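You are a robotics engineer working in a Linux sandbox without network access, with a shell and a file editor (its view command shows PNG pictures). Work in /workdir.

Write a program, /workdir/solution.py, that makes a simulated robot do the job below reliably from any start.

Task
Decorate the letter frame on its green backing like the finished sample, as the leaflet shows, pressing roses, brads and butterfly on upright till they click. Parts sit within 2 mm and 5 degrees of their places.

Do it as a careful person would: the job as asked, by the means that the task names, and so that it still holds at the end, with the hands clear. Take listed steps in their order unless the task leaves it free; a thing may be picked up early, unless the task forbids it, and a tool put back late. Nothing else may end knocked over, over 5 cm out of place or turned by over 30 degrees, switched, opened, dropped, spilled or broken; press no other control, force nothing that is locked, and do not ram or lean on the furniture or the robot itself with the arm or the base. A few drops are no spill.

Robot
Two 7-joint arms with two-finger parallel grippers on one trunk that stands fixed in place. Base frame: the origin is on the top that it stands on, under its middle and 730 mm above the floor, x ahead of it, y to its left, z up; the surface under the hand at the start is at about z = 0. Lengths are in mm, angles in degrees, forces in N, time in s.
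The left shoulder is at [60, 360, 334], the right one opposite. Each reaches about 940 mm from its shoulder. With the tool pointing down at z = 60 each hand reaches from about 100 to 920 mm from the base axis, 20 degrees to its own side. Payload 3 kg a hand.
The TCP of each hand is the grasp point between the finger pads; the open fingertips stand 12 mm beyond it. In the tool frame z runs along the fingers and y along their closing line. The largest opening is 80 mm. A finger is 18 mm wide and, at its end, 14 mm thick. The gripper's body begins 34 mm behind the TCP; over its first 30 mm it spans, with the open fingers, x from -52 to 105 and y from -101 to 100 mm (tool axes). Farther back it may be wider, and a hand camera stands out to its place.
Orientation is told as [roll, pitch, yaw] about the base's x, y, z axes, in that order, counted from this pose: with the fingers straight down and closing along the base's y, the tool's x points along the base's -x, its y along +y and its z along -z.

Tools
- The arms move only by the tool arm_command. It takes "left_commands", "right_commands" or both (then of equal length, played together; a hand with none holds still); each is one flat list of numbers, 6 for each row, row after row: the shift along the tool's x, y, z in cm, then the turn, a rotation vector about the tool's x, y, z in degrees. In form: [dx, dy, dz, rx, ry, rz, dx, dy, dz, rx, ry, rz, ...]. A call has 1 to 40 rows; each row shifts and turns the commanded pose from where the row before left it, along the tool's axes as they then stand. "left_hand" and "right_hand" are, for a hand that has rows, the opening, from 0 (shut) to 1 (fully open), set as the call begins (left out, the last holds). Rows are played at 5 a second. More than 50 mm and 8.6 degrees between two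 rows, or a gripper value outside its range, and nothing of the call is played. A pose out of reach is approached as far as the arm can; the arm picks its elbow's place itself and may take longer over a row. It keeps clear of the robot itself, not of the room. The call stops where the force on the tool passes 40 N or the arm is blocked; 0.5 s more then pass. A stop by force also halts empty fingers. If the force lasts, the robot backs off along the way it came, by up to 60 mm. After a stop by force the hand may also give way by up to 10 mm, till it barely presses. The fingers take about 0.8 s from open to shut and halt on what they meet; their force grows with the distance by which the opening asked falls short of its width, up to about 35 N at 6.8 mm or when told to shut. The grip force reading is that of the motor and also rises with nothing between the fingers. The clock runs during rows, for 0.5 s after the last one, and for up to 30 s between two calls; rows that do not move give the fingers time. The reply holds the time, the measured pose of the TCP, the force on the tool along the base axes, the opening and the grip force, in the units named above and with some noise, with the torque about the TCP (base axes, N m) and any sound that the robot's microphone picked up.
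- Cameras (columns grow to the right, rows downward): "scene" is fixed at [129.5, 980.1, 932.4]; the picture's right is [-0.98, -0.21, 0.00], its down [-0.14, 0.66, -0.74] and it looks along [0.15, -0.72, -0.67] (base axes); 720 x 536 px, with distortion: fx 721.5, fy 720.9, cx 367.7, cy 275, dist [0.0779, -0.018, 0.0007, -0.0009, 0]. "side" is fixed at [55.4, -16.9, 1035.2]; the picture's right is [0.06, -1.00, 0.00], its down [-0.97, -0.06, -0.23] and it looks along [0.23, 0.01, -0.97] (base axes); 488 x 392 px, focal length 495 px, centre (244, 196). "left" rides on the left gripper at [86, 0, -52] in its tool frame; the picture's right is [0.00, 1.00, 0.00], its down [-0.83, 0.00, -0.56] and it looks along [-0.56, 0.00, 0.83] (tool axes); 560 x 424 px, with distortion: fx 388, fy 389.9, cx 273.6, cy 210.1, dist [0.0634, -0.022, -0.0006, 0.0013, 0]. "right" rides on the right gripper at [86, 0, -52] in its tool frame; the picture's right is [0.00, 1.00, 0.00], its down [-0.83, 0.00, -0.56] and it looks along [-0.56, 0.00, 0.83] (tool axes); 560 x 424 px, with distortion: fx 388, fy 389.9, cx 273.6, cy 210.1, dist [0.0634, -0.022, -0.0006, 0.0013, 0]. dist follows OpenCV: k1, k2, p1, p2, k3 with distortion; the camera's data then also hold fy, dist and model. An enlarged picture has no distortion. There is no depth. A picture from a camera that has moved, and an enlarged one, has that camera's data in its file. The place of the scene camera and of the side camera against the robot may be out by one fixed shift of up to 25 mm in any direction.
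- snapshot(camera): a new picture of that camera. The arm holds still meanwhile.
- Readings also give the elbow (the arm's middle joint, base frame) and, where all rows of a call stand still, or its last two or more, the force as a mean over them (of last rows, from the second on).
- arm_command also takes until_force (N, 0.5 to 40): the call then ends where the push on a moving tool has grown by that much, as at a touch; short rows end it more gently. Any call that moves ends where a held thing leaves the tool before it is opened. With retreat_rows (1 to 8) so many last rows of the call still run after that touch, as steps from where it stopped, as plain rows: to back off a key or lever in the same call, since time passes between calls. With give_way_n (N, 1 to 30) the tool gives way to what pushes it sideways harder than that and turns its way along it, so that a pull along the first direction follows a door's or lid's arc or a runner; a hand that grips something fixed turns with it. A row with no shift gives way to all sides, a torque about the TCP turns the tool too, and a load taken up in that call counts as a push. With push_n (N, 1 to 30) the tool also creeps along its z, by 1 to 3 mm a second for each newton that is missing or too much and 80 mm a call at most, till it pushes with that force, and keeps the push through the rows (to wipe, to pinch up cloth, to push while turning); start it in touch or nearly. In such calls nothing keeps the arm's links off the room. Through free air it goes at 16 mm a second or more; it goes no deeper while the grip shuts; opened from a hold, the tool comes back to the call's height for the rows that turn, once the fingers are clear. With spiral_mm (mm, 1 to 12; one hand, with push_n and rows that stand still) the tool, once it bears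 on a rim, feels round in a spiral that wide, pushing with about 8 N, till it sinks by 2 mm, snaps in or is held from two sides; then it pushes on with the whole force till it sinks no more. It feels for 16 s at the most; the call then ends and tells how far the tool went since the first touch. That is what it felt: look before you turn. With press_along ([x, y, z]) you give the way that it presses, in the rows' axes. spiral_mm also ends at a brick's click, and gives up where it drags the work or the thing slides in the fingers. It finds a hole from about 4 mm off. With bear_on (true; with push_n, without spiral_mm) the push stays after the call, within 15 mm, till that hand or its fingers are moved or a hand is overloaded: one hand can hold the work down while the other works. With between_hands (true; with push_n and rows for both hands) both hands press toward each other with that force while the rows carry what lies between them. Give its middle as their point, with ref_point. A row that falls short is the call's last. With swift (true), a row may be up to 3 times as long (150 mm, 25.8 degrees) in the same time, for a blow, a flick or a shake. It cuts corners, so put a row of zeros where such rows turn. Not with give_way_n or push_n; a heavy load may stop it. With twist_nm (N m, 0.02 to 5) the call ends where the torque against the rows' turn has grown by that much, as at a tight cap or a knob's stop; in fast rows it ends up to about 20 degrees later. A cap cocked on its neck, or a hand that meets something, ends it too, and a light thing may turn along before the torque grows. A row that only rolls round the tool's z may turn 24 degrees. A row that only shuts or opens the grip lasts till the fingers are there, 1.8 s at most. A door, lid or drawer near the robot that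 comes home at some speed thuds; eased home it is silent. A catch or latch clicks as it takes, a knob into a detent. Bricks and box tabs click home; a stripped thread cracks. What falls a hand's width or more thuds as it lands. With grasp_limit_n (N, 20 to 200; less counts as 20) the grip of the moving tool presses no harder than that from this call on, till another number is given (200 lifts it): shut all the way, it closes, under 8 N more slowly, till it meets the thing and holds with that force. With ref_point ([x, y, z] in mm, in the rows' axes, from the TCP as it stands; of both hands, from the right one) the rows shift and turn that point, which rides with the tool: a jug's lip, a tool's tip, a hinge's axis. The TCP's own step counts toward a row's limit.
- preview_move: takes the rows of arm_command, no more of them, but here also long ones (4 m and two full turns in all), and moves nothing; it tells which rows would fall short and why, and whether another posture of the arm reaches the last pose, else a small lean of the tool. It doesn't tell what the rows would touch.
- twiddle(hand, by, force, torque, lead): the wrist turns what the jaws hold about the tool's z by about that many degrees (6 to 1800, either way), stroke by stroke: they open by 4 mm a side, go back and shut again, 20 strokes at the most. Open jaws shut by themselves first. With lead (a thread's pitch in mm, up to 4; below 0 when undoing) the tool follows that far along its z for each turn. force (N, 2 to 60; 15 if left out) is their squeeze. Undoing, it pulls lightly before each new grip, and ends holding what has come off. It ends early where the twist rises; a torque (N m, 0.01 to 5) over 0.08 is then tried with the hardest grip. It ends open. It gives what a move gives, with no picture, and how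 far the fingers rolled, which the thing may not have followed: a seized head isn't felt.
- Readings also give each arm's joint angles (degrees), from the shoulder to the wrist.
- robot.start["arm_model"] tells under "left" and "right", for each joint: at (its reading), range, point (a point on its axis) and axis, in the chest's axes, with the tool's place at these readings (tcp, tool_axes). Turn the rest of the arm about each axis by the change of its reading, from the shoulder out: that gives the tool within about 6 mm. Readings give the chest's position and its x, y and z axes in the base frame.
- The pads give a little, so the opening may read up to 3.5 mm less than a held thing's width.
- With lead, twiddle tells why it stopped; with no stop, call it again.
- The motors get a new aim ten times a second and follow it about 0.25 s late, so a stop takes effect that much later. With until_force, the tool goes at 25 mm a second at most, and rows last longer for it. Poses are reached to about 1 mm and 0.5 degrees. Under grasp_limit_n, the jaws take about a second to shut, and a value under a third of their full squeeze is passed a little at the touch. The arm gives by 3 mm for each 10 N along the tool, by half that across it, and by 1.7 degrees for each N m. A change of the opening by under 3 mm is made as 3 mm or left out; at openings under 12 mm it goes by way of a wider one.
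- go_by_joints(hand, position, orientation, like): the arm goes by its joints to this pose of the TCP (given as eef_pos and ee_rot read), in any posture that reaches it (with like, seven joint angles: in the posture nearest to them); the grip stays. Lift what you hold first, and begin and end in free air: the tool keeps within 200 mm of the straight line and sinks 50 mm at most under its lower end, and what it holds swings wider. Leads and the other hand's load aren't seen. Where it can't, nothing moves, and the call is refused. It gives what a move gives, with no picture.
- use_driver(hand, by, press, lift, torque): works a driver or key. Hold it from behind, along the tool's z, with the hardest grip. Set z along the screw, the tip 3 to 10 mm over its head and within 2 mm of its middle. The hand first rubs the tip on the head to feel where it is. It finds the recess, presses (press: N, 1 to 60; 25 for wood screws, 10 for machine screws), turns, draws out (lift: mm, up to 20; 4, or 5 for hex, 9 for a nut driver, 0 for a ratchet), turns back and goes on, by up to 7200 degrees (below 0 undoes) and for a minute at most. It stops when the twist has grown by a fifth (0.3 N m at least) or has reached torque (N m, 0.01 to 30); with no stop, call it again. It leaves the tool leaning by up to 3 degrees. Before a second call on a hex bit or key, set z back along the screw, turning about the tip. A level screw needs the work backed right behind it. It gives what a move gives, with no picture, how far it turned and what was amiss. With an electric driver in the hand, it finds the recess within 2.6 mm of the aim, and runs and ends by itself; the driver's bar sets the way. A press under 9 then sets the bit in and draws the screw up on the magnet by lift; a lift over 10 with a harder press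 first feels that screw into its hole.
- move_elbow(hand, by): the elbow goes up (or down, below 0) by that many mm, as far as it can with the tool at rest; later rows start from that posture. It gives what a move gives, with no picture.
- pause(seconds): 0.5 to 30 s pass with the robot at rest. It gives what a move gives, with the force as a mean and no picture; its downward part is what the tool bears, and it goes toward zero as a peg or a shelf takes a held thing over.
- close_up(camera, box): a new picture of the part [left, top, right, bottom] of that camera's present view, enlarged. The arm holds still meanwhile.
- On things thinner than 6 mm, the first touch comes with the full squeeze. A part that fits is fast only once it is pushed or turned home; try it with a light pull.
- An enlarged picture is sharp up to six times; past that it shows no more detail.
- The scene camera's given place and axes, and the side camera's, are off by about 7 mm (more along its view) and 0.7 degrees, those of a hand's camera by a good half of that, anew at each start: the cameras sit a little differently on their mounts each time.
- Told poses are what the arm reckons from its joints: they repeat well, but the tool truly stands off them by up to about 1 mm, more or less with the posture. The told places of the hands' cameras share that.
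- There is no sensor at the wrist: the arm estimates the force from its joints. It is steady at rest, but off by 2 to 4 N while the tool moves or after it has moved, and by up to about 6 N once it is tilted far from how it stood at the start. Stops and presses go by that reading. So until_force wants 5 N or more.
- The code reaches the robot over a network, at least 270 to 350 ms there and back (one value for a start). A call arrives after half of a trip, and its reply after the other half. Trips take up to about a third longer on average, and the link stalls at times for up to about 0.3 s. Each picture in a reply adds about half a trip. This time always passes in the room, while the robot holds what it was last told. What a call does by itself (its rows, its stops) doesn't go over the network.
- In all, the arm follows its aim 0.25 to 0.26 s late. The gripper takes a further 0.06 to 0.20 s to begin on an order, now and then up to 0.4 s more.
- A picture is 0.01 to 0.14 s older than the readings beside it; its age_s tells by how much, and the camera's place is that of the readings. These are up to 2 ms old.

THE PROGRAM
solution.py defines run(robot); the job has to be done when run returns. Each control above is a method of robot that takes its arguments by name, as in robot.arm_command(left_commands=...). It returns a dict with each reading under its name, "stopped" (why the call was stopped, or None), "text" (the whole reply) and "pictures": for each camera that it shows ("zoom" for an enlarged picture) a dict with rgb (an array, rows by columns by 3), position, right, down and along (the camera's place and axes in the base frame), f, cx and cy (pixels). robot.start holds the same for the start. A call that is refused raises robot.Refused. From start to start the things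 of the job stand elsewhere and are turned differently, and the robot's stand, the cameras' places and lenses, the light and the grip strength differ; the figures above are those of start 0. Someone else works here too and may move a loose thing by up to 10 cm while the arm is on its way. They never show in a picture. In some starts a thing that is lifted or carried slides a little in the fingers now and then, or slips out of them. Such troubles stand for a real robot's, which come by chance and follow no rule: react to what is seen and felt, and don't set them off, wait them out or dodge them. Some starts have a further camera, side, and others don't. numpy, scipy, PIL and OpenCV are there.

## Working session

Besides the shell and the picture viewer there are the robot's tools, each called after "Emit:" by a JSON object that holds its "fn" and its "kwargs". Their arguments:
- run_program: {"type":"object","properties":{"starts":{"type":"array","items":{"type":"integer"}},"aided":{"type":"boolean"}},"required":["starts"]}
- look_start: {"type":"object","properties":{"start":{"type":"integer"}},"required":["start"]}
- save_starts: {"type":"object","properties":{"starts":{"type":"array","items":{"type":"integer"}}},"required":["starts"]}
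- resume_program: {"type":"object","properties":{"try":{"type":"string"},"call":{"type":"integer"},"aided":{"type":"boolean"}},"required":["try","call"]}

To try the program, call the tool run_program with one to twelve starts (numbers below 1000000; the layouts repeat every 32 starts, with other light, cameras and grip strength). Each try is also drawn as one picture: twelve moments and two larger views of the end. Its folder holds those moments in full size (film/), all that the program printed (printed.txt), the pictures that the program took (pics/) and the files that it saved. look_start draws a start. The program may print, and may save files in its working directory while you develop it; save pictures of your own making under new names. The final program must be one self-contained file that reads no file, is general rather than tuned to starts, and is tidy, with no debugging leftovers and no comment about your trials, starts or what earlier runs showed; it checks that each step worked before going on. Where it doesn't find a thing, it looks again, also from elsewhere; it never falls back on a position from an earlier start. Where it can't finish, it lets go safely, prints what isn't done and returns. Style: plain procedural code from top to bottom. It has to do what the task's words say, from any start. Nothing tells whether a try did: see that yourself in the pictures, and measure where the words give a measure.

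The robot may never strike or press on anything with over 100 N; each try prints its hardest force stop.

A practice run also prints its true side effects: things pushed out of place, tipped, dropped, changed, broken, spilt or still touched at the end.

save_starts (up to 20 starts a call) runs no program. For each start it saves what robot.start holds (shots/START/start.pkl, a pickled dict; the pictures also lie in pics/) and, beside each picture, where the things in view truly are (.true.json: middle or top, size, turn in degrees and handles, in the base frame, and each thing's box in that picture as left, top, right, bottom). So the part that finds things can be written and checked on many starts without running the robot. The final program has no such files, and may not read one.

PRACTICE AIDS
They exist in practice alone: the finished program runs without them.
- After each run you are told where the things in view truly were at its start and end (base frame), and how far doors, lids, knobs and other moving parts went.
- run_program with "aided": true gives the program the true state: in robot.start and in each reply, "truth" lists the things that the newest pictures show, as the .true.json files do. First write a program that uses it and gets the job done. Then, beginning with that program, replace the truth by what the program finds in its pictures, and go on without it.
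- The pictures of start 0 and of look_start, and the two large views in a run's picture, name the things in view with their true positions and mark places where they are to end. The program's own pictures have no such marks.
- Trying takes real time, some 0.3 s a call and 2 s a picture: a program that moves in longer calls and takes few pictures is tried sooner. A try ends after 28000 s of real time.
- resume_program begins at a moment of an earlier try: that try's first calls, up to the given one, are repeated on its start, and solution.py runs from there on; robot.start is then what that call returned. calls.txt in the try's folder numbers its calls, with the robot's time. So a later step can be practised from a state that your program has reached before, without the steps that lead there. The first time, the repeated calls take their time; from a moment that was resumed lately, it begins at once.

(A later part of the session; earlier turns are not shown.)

Emit:
{"fn": "run_program", "kwargs": {"starts": [71,49,88,129,143,151,156,159,130,131,139,149]}}

```text
start 71: the program ran to its end; ended at 1206 s after 731 calls; force stops 0; side effects: none; picture: runs/032_start71/film.png
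truly, at the start (base frame, mm): crackled frame middle [365.0, 452.0, 17.0], turned -33.0 degrees; dotted letter middle [418.0, -70.0, 13.0], turned -98.0 degrees; curled swirl middle [436.0, -149.0, 11.0], turned -78.0 degrees; long swirl middle [395.0, -244.0, 11.0], turned 165.0 degrees; leaf collar middle [293.0, -80.0, 10.0], turned -25.0 degrees; leaf collar middle [312.0, -200.0, 10.0], turned 47.0 degrees; cream frame rose middle [213.0, -169.0, 16.0], turned 106.0 degrees; pink frame rose middle [159.0, -273.0, 10.0], turned 112.0 degrees; teal frame rose middle [179.0, 82.0, 15.0], turned 69.0 degrees; teal frame rose middle [183.0, 23.0, 15.0], turned -46.0 degrees; teal frame rose middle [156.0, -98.0, 10.0], turned -26.0 degrees; bronze butterfly middle [180.0, 448.0, 13.0], turned -179.0 degrees; brass letter brad middle [185.0, -23.0, 12.0], turned -32.0 degrees; steel letter brad middle [204.0, 293.0, 12.0], turned -53.0 degrees; steel letter brad middle [214.0, 189.0, 12.0], turned 52.0 degrees; pearl brad middle [512.0, 76.0, 8.0], turned -160.0 degrees
truly, at the end (base frame, mm): crackled frame middle [351.0, 96.0, 25.0], turned -90.0 degrees; dotted letter middle [354.0, 96.0, 21.0], turned -90.0 degrees; curled swirl middle [421.0, 158.0, 27.0], turned -90.0 degrees; long swirl middle [290.0, 33.0, 27.0], turned -90.0 degrees; leaf collar middle [390.0, 33.0, 26.0], turned -90.0 degrees; leaf collar middle [327.0, 155.0, 26.0], turned -18.0 degrees; cream frame rose middle [325.0, 156.0, 41.0], turned -90.0 degrees; pink frame rose middle [391.0, 36.0, 40.0], turned -90.0 degrees; teal frame rose middle [346.0, 33.0, 31.0], turned -90.0 degrees; teal frame rose middle [372.0, 158.0, 31.0], turned -90.0 degrees; teal frame rose middle [273.0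, 151.0, 31.0], turned -90.0 degrees; bronze butterfly middle [433.0, 96.0, 29.0], turned -91.0 degrees; brass letter brad middle [276.0, 116.0, 28.0], turned -90.0 degrees; steel letter brad middle [276.0, 68.0, 28.0], turned -93.0 degrees; steel letter brad middle [276.0, 92.0, 28.0], turned -90.0 degrees; pearl brad middle [429.0, 26.0, 30.0], turned 10.0 degrees

start 49: the program ran to its end; ended at 1074 s after 639 calls; force stops 0; side effects: none; picture: runs/032_start49/film.png
truly, at the start (base frame, mm): crackled frame middle [355.0, 269.0, 17.0], turned 168.0 degrees; dotted letter middle [418.0, -220.0, 13.0], turned -98.0 degrees; curled swirl middle [436.0, -299.0, 11.0], turned -78.0 degrees; long swirl middle [422.0, -387.0, 11.0], turned 80.0 degrees; leaf collar middle [292.0, -269.0, 10.0], turned 9.0 degrees; leaf collar middle [158.0, -134.0, 5.0], turned -159.0 degrees; cream frame rose middle [308.0, -178.0, 16.0], turned -99.0 degrees; pink frame rose middle [209.0, -398.0, 16.0], turned -64.0 degrees; teal frame rose middle [178.0, -306.0, 15.0], turned 151.0 degrees; teal frame rose middle [221.0, -186.0, 15.0], turned 149.0 degrees; teal frame rose middle [349.0, -335.0, 15.0], turned 71.0 degrees; bronze butterfly middle [185.0, 24.0, 13.0], turned 138.0 degrees; brass letter brad middle [200.0, 235.0, 12.0], turned 148.0 degrees; steel letter brad middle [207.0, 314.0, 8.0], turned 152.0 degrees; steel letter brad middle [159.0, 202.0, 6.0], turned 166.0 degrees; pearl brad middle [360.0, 70.0, 14.0], turned -86.0 degrees
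truly, at the end (base frame, mm): crackled frame middle [351.0, -56.0, 25.0], turned -90.0 degrees; dotted letter middle [354.0, -55.0, 21.0], turned -90.0 degrees; curled swirl middle [421.0, 6.0, 27.0], turned -90.0 degrees; long swirl middle [290.0, -118.0, 27.0], turned -90.0 degrees; leaf collar middle [392.0, -114.0, 26.0], turned 54.0 degrees; leaf collar middle [327.0, 3.0, 26.0], turned -18.0 degrees; cream frame rose middle [325.0, 4.0, 41.0], turned -90.0 degrees; pink frame rose middle [391.0, -116.0, 40.0], turned -90.0 degrees; teal frame rose middle [346.0, -119.0, 31.0], turned -90.0 degrees; teal frame rose middle [273.0, -1.0, 31.0], turned -90.0 degrees; teal frame rose middle [372.0, 6.0, 31.0], turned -91.0 degrees; bronze butterfly middle [433.0, -56.0, 29.0], turned -90.0 degrees; brass letter brad middle [276.0, -36.0, 28.0], turned -90.0 degrees; steel letter brad middle [276.0, -84.0, 28.0], turned -89.0 degrees; steel letter brad middle [276.0, -60.0, 28.0], turned -90.0 degrees; pearl brad middle [440.0, -103.0, 30.0], turned -122.0 degrees

start 88: the program ran to its end; ended at 1223 s after 748 calls; force stops 0; side effects: none; picture: runs/032_start88/film.png
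truly, at the start (base frame, mm): crackled frame middle [347.0, 369.0, 16.0], turned 19.0 degrees; dotted letter middle [460.0, -174.0, 13.0], turned -5.0 degrees; curled swirl middle [438.0, -272.0, 11.0], turned 82.0 degrees; long swirl middle [432.0, -361.0, 9.0], turned 65.0 degrees; leaf collar middle [197.0, -345.0, 10.0], turned 153.0 degrees; leaf collar middle [310.0, -206.0, 10.0], turned -3.0 degrees; cream frame rose middle [345.0, -325.0, 16.0], turned -90.0 degrees; pink frame rose middle [295.0, -138.0, 16.0], turned 41.0 degrees; teal frame rose middle [217.0, -219.0, 15.0], turned -6.0 degrees; teal frame rose middle [171.0, -132.0, 15.0], turned 49.0 degrees; teal frame rose middle [287.0, -327.0, 15.0], turned 173.0 degrees; bronze butterfly middle [176.0, 293.0, 13.0], turned 24.0 degrees; brass letter brad middle [229.0, 213.0, 12.0], turned 81.0 degrees; steel letter brad middle [475.0, 144.0, 12.0], turned 5.0 degrees; steel letter brad middle [140.0, -9.0, 6.0], turned -51.0 degrees; pearl brad middle [486.0, 63.0, 14.0], turned 76.0 degrees
truly, at the end (base frame, mm): crackled frame middle [351.0, -5.0, 25.0], turned -90.0 degrees; dotted letter middle [354.0, -5.0, 21.0], turned -90.0 degrees; curled swirl middle [422.0, 58.0, 27.0], turned -90.0 degrees; long swirl middle [291.0, -67.0, 27.0], turned -89.0 degrees; leaf collar middle [389.0, -65.0, 26.0], turned -161.0 degrees; leaf collar middle [328.0, 55.0, 26.0], turned -17.0 degrees; cream frame rose middle [325.0, 55.0, 41.0], turned -89.0 degrees; pink frame rose middle [391.0, -65.0, 40.0], turned -90.0 degrees; teal frame rose middle [372.0, 57.0, 31.0], turned -90.0 degrees; teal frame rose middle [346.0, -68.0, 31.0], turned -90.0 degrees; teal frame rose middle [273.0, 50.0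, 31.0], turned -90.0 degrees; bronze butterfly middle [433.0, -5.0, 29.0], turned -90.0 degrees; brass letter brad middle [276.0, 15.0, 28.0], turned -93.0 degrees; steel letter brad middle [276.0, -9.0, 28.0], turned -91.0 degrees; steel letter brad middle [276.0, -33.0, 28.0], turned -92.0 degrees; pearl brad middle [440.0, -52.0, 30.0], turned -37.0 degrees

start 129: the program ran to its end; ended at 421 s after 241 calls; force stops 0; side effects: none; picture: runs/032_start129/film.png
truly, at the start (base frame, mm): crackled frame middle [370.0, 50.0, 17.0], turned -90.0 degrees; dotted letter middle [391.0, -369.0, 13.0], turned 93.0 degrees; curled swirl middle [160.0, -425.0, 8.0], turned -161.0 degrees; long swirl middle [427.0, -559.0, 8.0], turned -149.0 degrees; leaf collar middle [250.0, -413.0, 10.0], turned -67.0 degrees; leaf collar middle [276.0, -548.0, 10.0], turned 127.0 degrees; cream frame rose middle [166.0, -571.0, 11.0], turned -80.0 degrees; pink frame rose middle [461.0, -483.0, 16.0], turned 5.0 degrees; teal frame rose middle [179.0, -348.0, 15.0], turned -180.0 degrees; teal frame rose middle [350.0, -510.0, 15.0], turned 80.0 degrees; teal frame rose middle [160.0, -256.0, 11.0], turned -83.0 degrees; bronze butterfly middle [182.0, 135.0, 13.0], turned 159.0 degrees; brass letter brad middle [438.0, -85.0, 12.0], turned 88.0 degrees; steel letter brad middle [120.0, -147.0, 6.0], turned 120.0 degrees; steel letter brad middle [246.0, -74.0, 12.0], turned -97.0 degrees; pearl brad middle [217.0, 63.0, 14.0], turned -115.0 degrees
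truly, at the end (base frame, mm): crackled frame middle [349.0, -204.0, 25.0], turned -90.0 degrees; dotted letter middle [391.0, -369.0, 13.0], turned 93.0 degrees; curled swirl middle [152.0, -405.0, 5.0], turned 9.0 degrees; long swirl middle [427.0, -559.0, 8.0], turned -149.0 degrees; leaf collar middle [250.0, -413.0, 10.0], turned -67.0 degrees; leaf collar middle [276.0, -548.0, 10.0], turned 127.0 degrees; cream frame rose middle [166.0, -571.0, 11.0], turned -80.0 degrees; pink frame rose middle [461.0, -483.0, 16.0], turned 5.0 degrees; teal frame rose middle [179.0, -348.0, 15.0], turned -180.0 degrees; teal frame rose middle [350.0, -510.0, 15.0], turned 80.0 degrees; teal frame rose middle [160.0, -256.0, 11.0], turned -83.0 degrees; bronze butterfly middle [182.0, 135.0, 13.0], turned 159.0 degrees; brass letter brad middle [438.0, -85.0, 12.0], turned 88.0 degrees; steel letter brad middle [120.0, -147.0, 6.0], turned 120.0 degrees; steel letter brad middle [246.0, -74.0, 12.0], turned -97.0 degrees; pearl brad middle [217.0, 63.0, 14.0], turned -115.0 degrees
, seat)
    ~~~~^^^^^^^^^^^
  File "solution.py", line 2059, in g
    r=f(*a,**k)
  File "solution.py", line 2059, in g
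    r=f(*a,**k)
  File "solution.py", line 1993, in fill
    recover(job)
    ~~~~~~~^^^^^
  File "solution.py", line 2058, in g
    b=before(*a,**k) if before else None
      ~~~~~~^^^^^^^^
  File "solution.py", line 2109, in a_recover
    if DEV.setbacks>DEV.most or job.now['t']>DEV.longest: raise KeyboardInterrupt('too many setbacks')
                                                          ^^^^^^^^^^^^^^^^^^^^^^^^^^^^^^^^^^^^^^^^^^^^
KeyboardInterrupt: too many setbacks

start 143: the program ran to its end; ended at 337 s after 188 calls; force stops 0; side effects: none; picture: runs/032_start143/film.png
truly, at the start (base frame, mm): crackled frame middle [408.0, 134.0, 17.0], turned -2.0 degrees; dotted letter middle [380.0, -358.0, 13.0], turned 78.0 degrees; curled swirl middle [166.0, -283.0, 8.0], turned -170.0 degrees; long swirl middle [389.0, -448.0, 11.0], turned -114.0 degrees; leaf collar middle [182.0, -201.0, 10.0], turned 180.0 degrees; leaf collar middle [288.0, -454.0, 10.0], turned 177.0 degrees; cream frame rose middle [343.0, -578.0, 12.0], turned 71.0 degrees; pink frame rose middle [237.0, -524.0, 16.0], turned -150.0 degrees; teal frame rose middle [155.0, -117.0, 9.0], turned 131.0 degrees; teal frame rose middle [250.0, -368.0, 15.0], turned -15.0 degrees; teal frame rose middle [156.0, -457.0, 9.0], turned 75.0 degrees; bronze butterfly middle [161.0, 149.0, 8.0], turned 60.0 degrees; brass letter brad middle [214.0, -252.0, 12.0], turned 11.0 degrees; steel letter brad middle [285.0, 169.0, 6.0], turned -13.0 degrees; steel letter brad middle [157.0, 71.0, 6.0], turned 71.0 degrees; pearl brad middle [483.0, -166.0, 14.0], turned 62.0 degrees
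truly, at the end (base frame, mm): crackled frame middle [350.0, -204.0, 25.0], turned -90.0 degrees; dotted letter middle [380.0, -358.0, 13.0], turned 78.0 degrees; curled swirl middle [156.0, -291.0, 7.0], turned -173.0 degrees; long swirl middle [389.0, -448.0, 11.0], turned -114.0 degrees; leaf collar middle [182.0, -201.0, 10.0], turned 180.0 degrees; leaf collar middle [288.0, -454.0, 10.0], turned 177.0 degrees; cream frame rose middle [343.0, -578.0, 12.0], turned 71.0 degrees; pink frame rose middle [237.0, -524.0, 16.0], turned -150.0 degrees; teal frame rose middle [155.0, -117.0, 9.0], turned 131.0 degrees; teal frame rose middle [250.0, -368.0, 15.0], turned -15.0 degrees; teal frame rose middle [156.0, -457.0, 9.0], turned 75.0 degrees; bronze butterfly middle [161.0, 149.0, 8.0], turned 60.0 degrees; brass letter brad middle [213.0, -255.0, 12.0], turned 12.0 degrees; steel letter brad middle [285.0, 169.0, 6.0], turned -13.0 degrees; steel letter brad middle [157.0, 71.0, 6.0], turned 71.0 degrees; pearl brad middle [483.0, -166.0, 14.0], turned 62.0 degrees
, seat)
    ~~~~^^^^^^^^^^^
  File "solution.py", line 2059, in g
    r=f(*a,**k)
  File "solution.py", line 2059, in g
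    r=f(*a,**k)
  File "solution.py", line 1993, in fill
    recover(job)
    ~~~~~~~^^^^^
  File "solution.py", line 2058, in g
    b=before(*a,**k) if before else None
      ~~~~~~^^^^^^^^
  File "solution.py", line 2109, in a_recover
    if DEV.setbacks>DEV.most or job.now['t']>DEV.longest: raise KeyboardInterrupt('too many setbacks')
                                                          ^^^^^^^^^^^^^^^^^^^^^^^^^^^^^^^^^^^^^^^^^^^^
KeyboardInterrupt: too many setbacks

start 151: the program ran to its end; ended at 1485 s after 888 calls; force stops 0; side effects: none; picture: runs/032_start151/film.png
truly, at the start (base frame, mm): crackled frame middle [362.0, 282.0, 17.0], turned -148.0 degrees; dotted letter middle [433.0, -214.0, 13.0], turned 113.0 degrees; curled swirl middle [436.0, -299.0, 11.0], turned -78.0 degrees; long swirl middle [465.0, -415.0, 9.0], turned -9.0 degrees; leaf collar middle [232.0, -265.0, 10.0], turned 102.0 degrees; leaf collar middle [356.0, -330.0, 10.0], turned 106.0 degrees; cream frame rose middle [156.0, -250.0, 12.0], turned 111.0 degrees; pink frame rose middle [269.0, -414.0, 16.0], turned 21.0 degrees; teal frame rose middle [189.0, -392.0, 15.0], turned -128.0 degrees; teal frame rose middle [193.0, -154.0, 15.0], turned 167.0 degrees; teal frame rose middle [248.0, -325.0, 15.0], turned -95.0 degrees; bronze butterfly middle [193.0, 288.0, 13.0], turned -63.0 degrees; brass letter brad middle [156.0, 23.0, 6.0], turned 115.0 degrees; steel letter brad middle [197.0, 97.0, 12.0], turned 77.0 degrees; steel letter brad middle [336.0, 72.0, 12.0], turned 107.0 degrees; pearl brad middle [283.0, -170.0, 14.0], turned -52.0 degrees
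truly, at the end (base frame, mm): crackled frame middle [351.0, -56.0, 25.0], turned -90.0 degrees; dotted letter middle [354.0, -56.0, 21.0], turned -90.0 degrees; curled swirl middle [421.0, 6.0, 27.0], turned -90.0 degrees; long swirl middle [290.0, -118.0, 27.0], turned -90.0 degrees; leaf collar middle [324.0, 6.0, 26.0], turned 127.0 degrees; leaf collar middle [390.0, -114.0, 26.0], turned 126.0 degrees; cream frame rose middle [325.0, 4.0, 41.0], turned -91.0 degrees; pink frame rose middle [391.0, -116.0, 40.0], turned -91.0 degrees; teal frame rose middle [372.0, 6.0, 31.0], turned -90.0 degrees; teal frame rose middle [273.0, -1.0, 31.0], turned -90.0 degrees; teal frame rose middle [346.0, -119.0, 31.0], turned -90.0 degrees; bronze butterfly middle [433.0, -56.0, 29.0], turned -90.0 degrees; brass letter brad middle [276.0, -36.0, 28.0], turned -90.0 degrees; steel letter brad middle [276.0, -60.0, 28.0], turned -87.0 degrees; steel letter brad middle [276.0, -84.0, 28.0], turned -92.0 degrees; pearl brad middle [429.0, -126.0, 31.0], turned 40.0 degrees

start 156: the program ran to its end; ended at 1563 s after 852 calls; force stops 0; side effects: none; picture: runs/032_start156/film.png
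truly, at the start (base frame, mm): crackled frame middle [360.0, 344.0, 17.0], turned 171.0 degrees; dotted letter middle [418.0, -170.0, 13.0], turned -98.0 degrees; curled swirl middle [457.0, -383.0, 5.0], turned -88.0 degrees; long swirl middle [338.0, -278.0, 11.0], turned 20.0 degrees; leaf collar middle [221.0, -309.0, 10.0], turned 36.0 degrees; leaf collar middle [285.0, -152.0, 10.0], turned 21.0 degrees; cream frame rose middle [156.0, -213.0, 12.0], turned -162.0 degrees; pink frame rose middle [312.0, -355.0, 16.0], turned 34.0 degrees; teal frame rose middle [361.0, -348.0, 15.0], turned 173.0 degrees; teal frame rose middle [199.0, -126.0, 15.0], turned -76.0 degrees; teal frame rose middle [195.0, -81.0, 15.0], turned -68.0 degrees; bronze butterfly middle [200.0, 336.0, 13.0], turned 175.0 degrees; brass letter brad middle [156.0, -25.0, 9.0], turned -85.0 degrees; steel letter brad middle [176.0, 83.0, 12.0], turned -128.0 degrees; steel letter brad middle [203.0, 251.0, 12.0], turned -35.0 degrees; pearl brad middle [161.0, 159.0, 8.0], turned -131.0 degrees
truly, at the end (base frame, mm): crackled frame middle [351.0, -6.0, 25.0], turned -90.0 degrees; dotted letter middle [354.0, -6.0, 21.0], turned -90.0 degrees; curled swirl middle [421.0, 56.0, 27.0], turned -90.0 degrees; long swirl middle [291.0, -69.0, 27.0], turned -90.0 degrees; leaf collar middle [389.0, -64.0, 26.0], turned 127.0 degrees; leaf collar middle [327.0, 53.0, 26.0], turned -18.0 degrees; cream frame rose middle [325.0, 54.0, 42.0], turned -95.0 degrees; pink frame rose middle [391.0, -66.0, 40.0], turned -90.0 degrees; teal frame rose middle [346.0, -69.0, 31.0], turned -90.0 degrees; teal frame rose middle [372.0, 56.0, 31.0], turned -90.0 degrees; teal frame rose middle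 [273.0, 49.0, 31.0], turned -90.0 degrees; bronze butterfly middle [433.0, -6.0, 29.0], turned -90.0 degrees; brass letter brad middle [294.0, 188.0, 12.0], turned -147.0 degrees; steel letter brad middle [276.0, -10.0, 28.0], turned -90.0 degrees; steel letter brad middle [276.0, -34.0, 28.0], turned -88.0 degrees; pearl brad middle [440.0, -53.0, 30.0], turned 161.0 degrees
, seat)
    ~~~~^^^^^^^^^^^
  File "solution.py", line 2059, in g
    r=f(*a,**k)
  File "solution.py", line 2059, in g
    r=f(*a,**k)
  File "solution.py", line 1993, in fill
    recover(job)
    ~~~~~~~^^^^^
  File "solution.py", line 2058, in g
    b=before(*a,**k) if before else None
      ~~~~~~^^^^^^^^
  File "solution.py", line 2109, in a_recover
    if DEV.setbacks>DEV.most or job.now['t']>DEV.longest: raise KeyboardInterrupt('too many setbacks')
                                                          ^^^^^^^^^^^^^^^^^^^^^^^^^^^^^^^^^^^^^^^^^^^^
KeyboardInterrupt: too many setbacks

start 159: the program ran to its end; ended at 1586 s after 902 calls; force stops 0; side effects: none; picture: runs/032_start159/film.png
truly, at the start (base frame, mm): crackled frame middle [335.0, 176.0, 17.0], turned -80.0 degrees; dotted letter middle [418.0, -270.0, 13.0], turned -98.0 degrees; curled swirl middle [436.0, -349.0, 11.0], turned -78.0 degrees; long swirl middle [445.0, -416.0, 11.0], turned -96.0 degrees; leaf collar middle [310.0, -272.0, 10.0], turned -90.0 degrees; leaf collar middle [299.0, -344.0, 10.0], turned -60.0 degrees; cream frame rose middle [345.0, -425.0, 16.0], turned -90.0 degrees; pink frame rose middle [188.0, -456.0, 16.0], turned -14.0 degrees; teal frame rose middle [199.0, -299.0, 15.0], turned -104.0 degrees; teal frame rose middle [325.0, -478.0, 10.0],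 turned 128.0 degrees; teal frame rose middle [208.0, -407.0, 15.0], turned -138.0 degrees; bronze butterfly middle [156.0, 215.0, 7.0], turned -16.0 degrees; brass letter brad middle [173.0, -223.0, 12.0], turned -115.0 degrees; steel letter brad middle [250.0, 31.0, 12.0], turned -147.0 degrees; steel letter brad middle [211.0, -120.0, 12.0], turned -128.0 degrees; pearl brad middle [129.0, 9.0, 7.0], turned -100.0 degrees
truly, at the end (base frame, mm): crackled frame middle [351.0, -106.0, 25.0], turned -90.0 degrees; dotted letter middle [354.0, -105.0, 21.0], turned -90.0 degrees; curled swirl middle [421.0, -44.0, 27.0], turned -90.0 degrees; long swirl middle [291.0, -168.0, 27.0], turned -90.0 degrees; leaf collar middle [325.0, -49.0, 26.0], turned -90.0 degrees; leaf collar middle [393.0, -167.0, 26.0], turned -18.0 degrees; cream frame rose middle [325.0, -46.0, 41.0], turned -90.0 degrees; pink frame rose middle [391.0, -166.0, 40.0], turned -90.0 degrees; teal frame rose middle [346.0, -169.0, 31.0], turned -90.0 degrees; teal frame rose middle [273.0, -51.0, 31.0], turned -90.0 degrees; teal frame rose middle [372.0, -44.0, 31.0], turned -90.0 degrees; bronze butterfly middle [433.0, -106.0, 29.0], turned -90.0 degrees; brass letter brad middle [276.0, -86.0, 28.0], turned -92.0 degrees; steel letter brad middle [276.0, -134.0, 28.0], turned -89.0 degrees; steel letter brad middle [276.0, -110.0, 28.0], turned -90.0 degrees; pearl brad middle [129.0, 9.0, 7.0], turned -100.0 degrees

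start 130: the program ran to its end; ended at 1036 s after 705 calls; force stops 0; side effects: none; picture: runs/032_start130/film.png
truly, at the start (base frame, mm): crackled frame middle [395.0, 152.0, 17.0], turned -7.0 degrees; dotted letter middle [418.0, -270.0, 13.0], turned -98.0 degrees; curled swirl middle [462.0, -351.0, 11.0], turned -114.0 degrees; long swirl middle [431.0, -459.0, 10.0], turned -101.0 degrees; leaf collar middle [162.0, -85.0, 5.0], turned -39.0 degrees; leaf collar middle [265.0, -351.0, 10.0], turned -77.0 degrees; cream frame rose middle [275.0, -271.0, 16.0], turned 117.0 degrees; pink frame rose middle [360.0, -420.0, 16.0], turned 118.0 degrees; teal frame rose middle [208.0, -452.0, 15.0], turned 5.0 degrees; teal frame rose middle [322.0, -475.0, 9.0], turned -89.0 degrees; teal frame rose middle [155.0, -286.0, 10.0], turned -37.0 degrees; bronze butterfly middle [218.0, 268.0, 7.0], turned -82.0 degrees; brass letter brad middle [159.0, 198.0, 6.0], turned 39.0 degrees; steel letter brad middle [234.0, 98.0, 12.0], turned 130.0 degrees; steel letter brad middle [177.0, 77.0, 12.0], turned -117.0 degrees; pearl brad middle [257.0, 298.0, 7.0], turned -108.0 degrees
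truly, at the end (base frame, mm): crackled frame middle [350.0, -105.0, 25.0], turned -90.0 degrees; dotted letter middle [353.0, -105.0, 21.0], turned -90.0 degrees; curled swirl middle [420.0, -42.0, 27.0], turned -89.0 degrees; long swirl middle [290.0, -168.0, 27.0], turned -90.0 degrees; leaf collar middle [162.0, -87.0, 5.0], turned -38.0 degrees; leaf collar middle [392.0, -163.0, 26.0], turned 54.0 degrees; cream frame rose middle [275.0, -271.0, 16.0], turned 117.0 degrees; pink frame rose middle [360.0, -420.0, 16.0], turned 119.0 degrees; teal frame rose middle [208.0, -452.0, 15.0], turned 5.0 degrees; teal frame rose middle [322.0, -475.0, 9.0], turned -89.0 degrees; teal frame rose middle [155.0, -286.0, 10.0], turned -37.0 degrees; bronze butterfly middle [432.0, -105.0, 29.0], turned -90.0 degrees; brass letter brad middle [159.0, 198.0, 6.0], turned 39.0 degrees; steel letter brad middle [234.0, 98.0, 12.0], turned 130.0 degrees; steel letter brad middle [177.0, 77.0, 12.0], turned -117.0 degrees; pearl brad middle [257.0, 298.0, 7.0], turned -108.0 degrees
, seat)
    ~~~~^^^^^^^^^^^
  File "solution.py", line 2059, in g
    r=f(*a,**k)
  File "solution.py", line 2059, in g
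    r=f(*a,**k)
  File "solution.py", line 1993, in fill
    recover(job)
    ~~~~~~~^^^^^
  File "solution.py", line 2058, in g
    b=before(*a,**k) if before else None
      ~~~~~~^^^^^^^^
  File "solution.py", line 2109, in a_recover
    if DEV.setbacks>DEV.most or job.now['t']>DEV.longest: raise KeyboardInterrupt('too many setbacks')
                                                          ^^^^^^^^^^^^^^^^^^^^^^^^^^^^^^^^^^^^^^^^^^^^
KeyboardInterrupt: too many setbacks

start 131: the program ran to its end; ended at 1192 s after 720 calls; force stops 1, the hardest at 40 N; side effects: none; picture: runs/032_start131/film.png
truly, at the start (base frame, mm): crackled frame middle [397.0, 343.0, 17.0], turned 64.0 degrees; dotted letter middle [418.0, -170.0, 13.0], turned -98.0 degrees; curled swirl middle [289.0, -168.0, 11.0], turned -9.0 degrees; long swirl middle [468.0, -373.0, 9.0], turned 17.0 degrees; leaf collar middle [289.0, 125.0, 10.0], turned 0.0 degrees; leaf collar middle [311.0, -257.0, 10.0], turned -65.0 degrees; cream frame rose middle [179.0, -274.0, 16.0], turned -149.0 degrees; pink frame rose middle [221.0, -337.0, 16.0], turned -5.0 degrees; teal frame rose middle [183.0, -146.0, 15.0], turned -11.0 degrees; teal frame rose middle [238.0, -237.0, 15.0], turned -155.0 degrees; teal frame rose middle [313.0, -378.0, 9.0], turned -91.0 degrees; bronze butterfly middle [177.0, 65.0, 13.0], turned 138.0 degrees; brass letter brad middle [364.0, 199.0, 12.0], turned 19.0 degrees; steel letter brad middle [209.0, -90.0, 12.0], turned 112.0 degrees; steel letter brad middle [448.0, 142.0, 12.0], turned 40.0 degrees; pearl brad middle [128.0, -38.0, 7.0], turned -119.0 degrees
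truly, at the end (base frame, mm): crackled frame middle [351.0, -6.0, 25.0], turned -90.0 degrees; dotted letter middle [354.0, -5.0, 21.0], turned -90.0 degrees; curled swirl middle [421.0, 56.0, 27.0], turned -89.0 degrees; long swirl middle [291.0, -68.0, 27.0], turned -90.0 degrees; leaf collar middle [328.0, 53.0, 26.0], turned -18.0 degrees; leaf collar middle [392.0, -63.0, 26.0], turned 54.0 degrees; cream frame rose middle [325.0, 54.0, 41.0], turned -91.0 degrees; pink frame rose middle [391.0, -66.0, 40.0], turned -90.0 degrees; teal frame rose middle [372.0, 56.0, 31.0], turned -90.0 degrees; teal frame rose middle [346.0, -69.0, 31.0], turned -90.0 degrees; teal frame rose middle [273.0, 49.0, 31.0], turned -90.0 degrees; bronze butterfly middle [433.0, -6.0, 29.0], turned -90.0 degrees; brass letter brad middle [276.0, 14.0, 28.0], turned -90.0 degrees; steel letter brad middle [276.0, -10.0, 28.0], turned -90.0 degrees; steel letter brad middle [276.0, -34.0, 28.0], turned -92.0 degrees; pearl brad middle [440.0, -53.0, 30.0], turned -145.0 degrees

start 139: the program ran to its end; ended at 1689 s after 951 calls; force stops 0; side effects: none; picture: runs/032_start139/film.png
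truly, at the start (base frame, mm): crackled frame middle [379.0, 170.0, 17.0], turned 178.0 degrees; dotted letter middle [418.0, -270.0, 13.0], turned -98.0 degrees; curled swirl middle [469.0, -344.0, 11.0], turned 95.0 degrees; long swirl middle [423.0, -471.0, 9.0], turned 28.0 degrees; leaf collar middle [310.0, -272.0, 10.0], turned -90.0 degrees; leaf collar middle [311.0, -357.0, 10.0], turned -65.0 degrees; cream frame rose middle [398.0, -383.0, 16.0], turned 133.0 degrees; pink frame rose middle [214.0, -464.0, 16.0], turned -64.0 degrees; teal frame rose middle [229.0, -345.0, 15.0], turned -136.0 degrees; teal frame rose middle [156.0, -122.0, 10.0], turned -149.0 degrees; teal frame rose middle [156.0, -232.0, 10.0], turned 155.0 degrees; bronze butterfly middle [217.0, 71.0, 13.0], turned 145.0 degrees; brass letter brad middle [197.0, -59.0, 12.0], turned -74.0 degrees; steel letter brad middle [342.0, 26.0, 12.0], turned 105.0 degrees; steel letter brad middle [58.0, -53.0, 6.0], turned -176.0 degrees; pearl brad middle [164.0, 269.0, 8.0], turned -150.0 degrees
truly, at the end (base frame, mm): crackled frame middle [351.0, -106.0, 25.0], turned -90.0 degrees; dotted letter middle [354.0, -105.0, 21.0], turned -90.0 degrees; curled swirl middle [421.0, -44.0, 27.0], turned -89.0 degrees; long swirl middle [291.0, -168.0, 27.0], turned -90.0 degrees; leaf collar middle [325.0, -48.0, 26.0], turned -89.0 degrees; leaf collar middle [394.0, -167.0, 26.0], turned -17.0 degrees; cream frame rose middle [325.0, -46.0, 41.0], turned -90.0 degrees; pink frame rose middle [307.0, -421.0, 16.0], turned 0.0 degrees; teal frame rose middle [372.0, -44.0, 31.0], turned -90.0 degrees; teal frame rose middle [273.0, -51.0, 31.0], turned -90.0 degrees; teal frame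 rose middle [346.0, -169.0, 31.0], turned -90.0 degrees; bronze butterfly middle [433.0, -106.0, 29.0], turned -89.0 degrees; brass letter brad middle [276.0, -86.0, 28.0], turned -90.0 degrees; steel letter brad middle [276.0, -134.0, 28.0], turned -89.0 degrees; steel letter brad middle [276.0, -110.0, 28.0], turned -88.0 degrees; pearl brad middle [440.0, -153.0, 30.0], turned -145.0 degrees

start 149: the program ran to its end; ended at 1088 s after 668 calls; force stops 0; side effects: none; picture: runs/032_start149/film.png
truly, at the start (base frame, mm): crackled frame middle [370.0, 350.0, 17.0], turned -90.0 degrees; dotted letter middle [418.0, -70.0, 13.0], turned -98.0 degrees; curled swirl middle [436.0, -149.0, 11.0], turned -78.0 degrees; long swirl middle [396.0, -234.0, 11.0], turned 17.0 degrees; leaf collar middle [318.0, -56.0, 10.0], turned 103.0 degrees; leaf collar middle [276.0, -155.0, 10.0], turned -176.0 degrees; cream frame rose middle [225.0, -261.0, 16.0], turned -175.0 degrees; pink frame rose middle [204.0, -207.0, 16.0], turned -4.0 degrees; teal frame rose middle [155.0, 154.0, 10.0], turned -157.0 degrees; teal frame rose middle [181.0, -118.0, 15.0], turned -147.0 degrees; teal frame rose middle [242.0, -48.0, 15.0], turned -9.0 degrees; bronze butterfly middle [196.0, 344.0, 13.0], turned 158.0 degrees; brass letter brad middle [172.0, 28.0, 12.0], turned -123.0 degrees; steel letter brad middle [235.0, 460.0, 9.0], turned -13.0 degrees; steel letter brad middle [171.0, 115.0, 12.0], turned 148.0 degrees; pearl brad middle [203.0, 67.0, 14.0], turned 3.0 degrees
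truly, at the end (base frame, mm): crackled frame middle [350.0, 96.0, 25.0], turned -90.0 degrees; dotted letter middle [354.0, 95.0, 21.0], turned -90.0 degrees; curled swirl middle [420.0, 158.0, 27.0], turned -90.0 degrees; long swirl middle [290.0, 33.0, 27.0], turned -90.0 degrees; leaf collar middle [323.0, 158.0, 26.0], turned 126.0 degrees; leaf collar middle [390.0, 33.0, 26.0], turned -90.0 degrees; cream frame rose middle [324.0, 156.0, 41.0], turned -89.0 degrees; pink frame rose middle [390.0, 36.0, 40.0], turned -90.0 degrees; teal frame rose middle [272.0, 151.0, 31.0], turned -90.0 degrees; teal frame rose middle [345.0, 33.0, 31.0], turned -90.0 degrees; teal frame rose middle [371.0, 158.0, 31.0], turned -90.0 degrees; bronze butterfly middle [432.0, 96.0, 29.0], turned -90.0 degrees; brass letter brad middle [275.0, 116.0, 28.0], turned -89.0 degrees; steel letter brad middle [275.0, 68.0, 28.0], turned -92.0 degrees; steel letter brad middle [275.0, 92.0, 28.0], turned -90.0 degrees; pearl brad middle [428.0, 26.0, 30.0], turned -15.0 degrees
```

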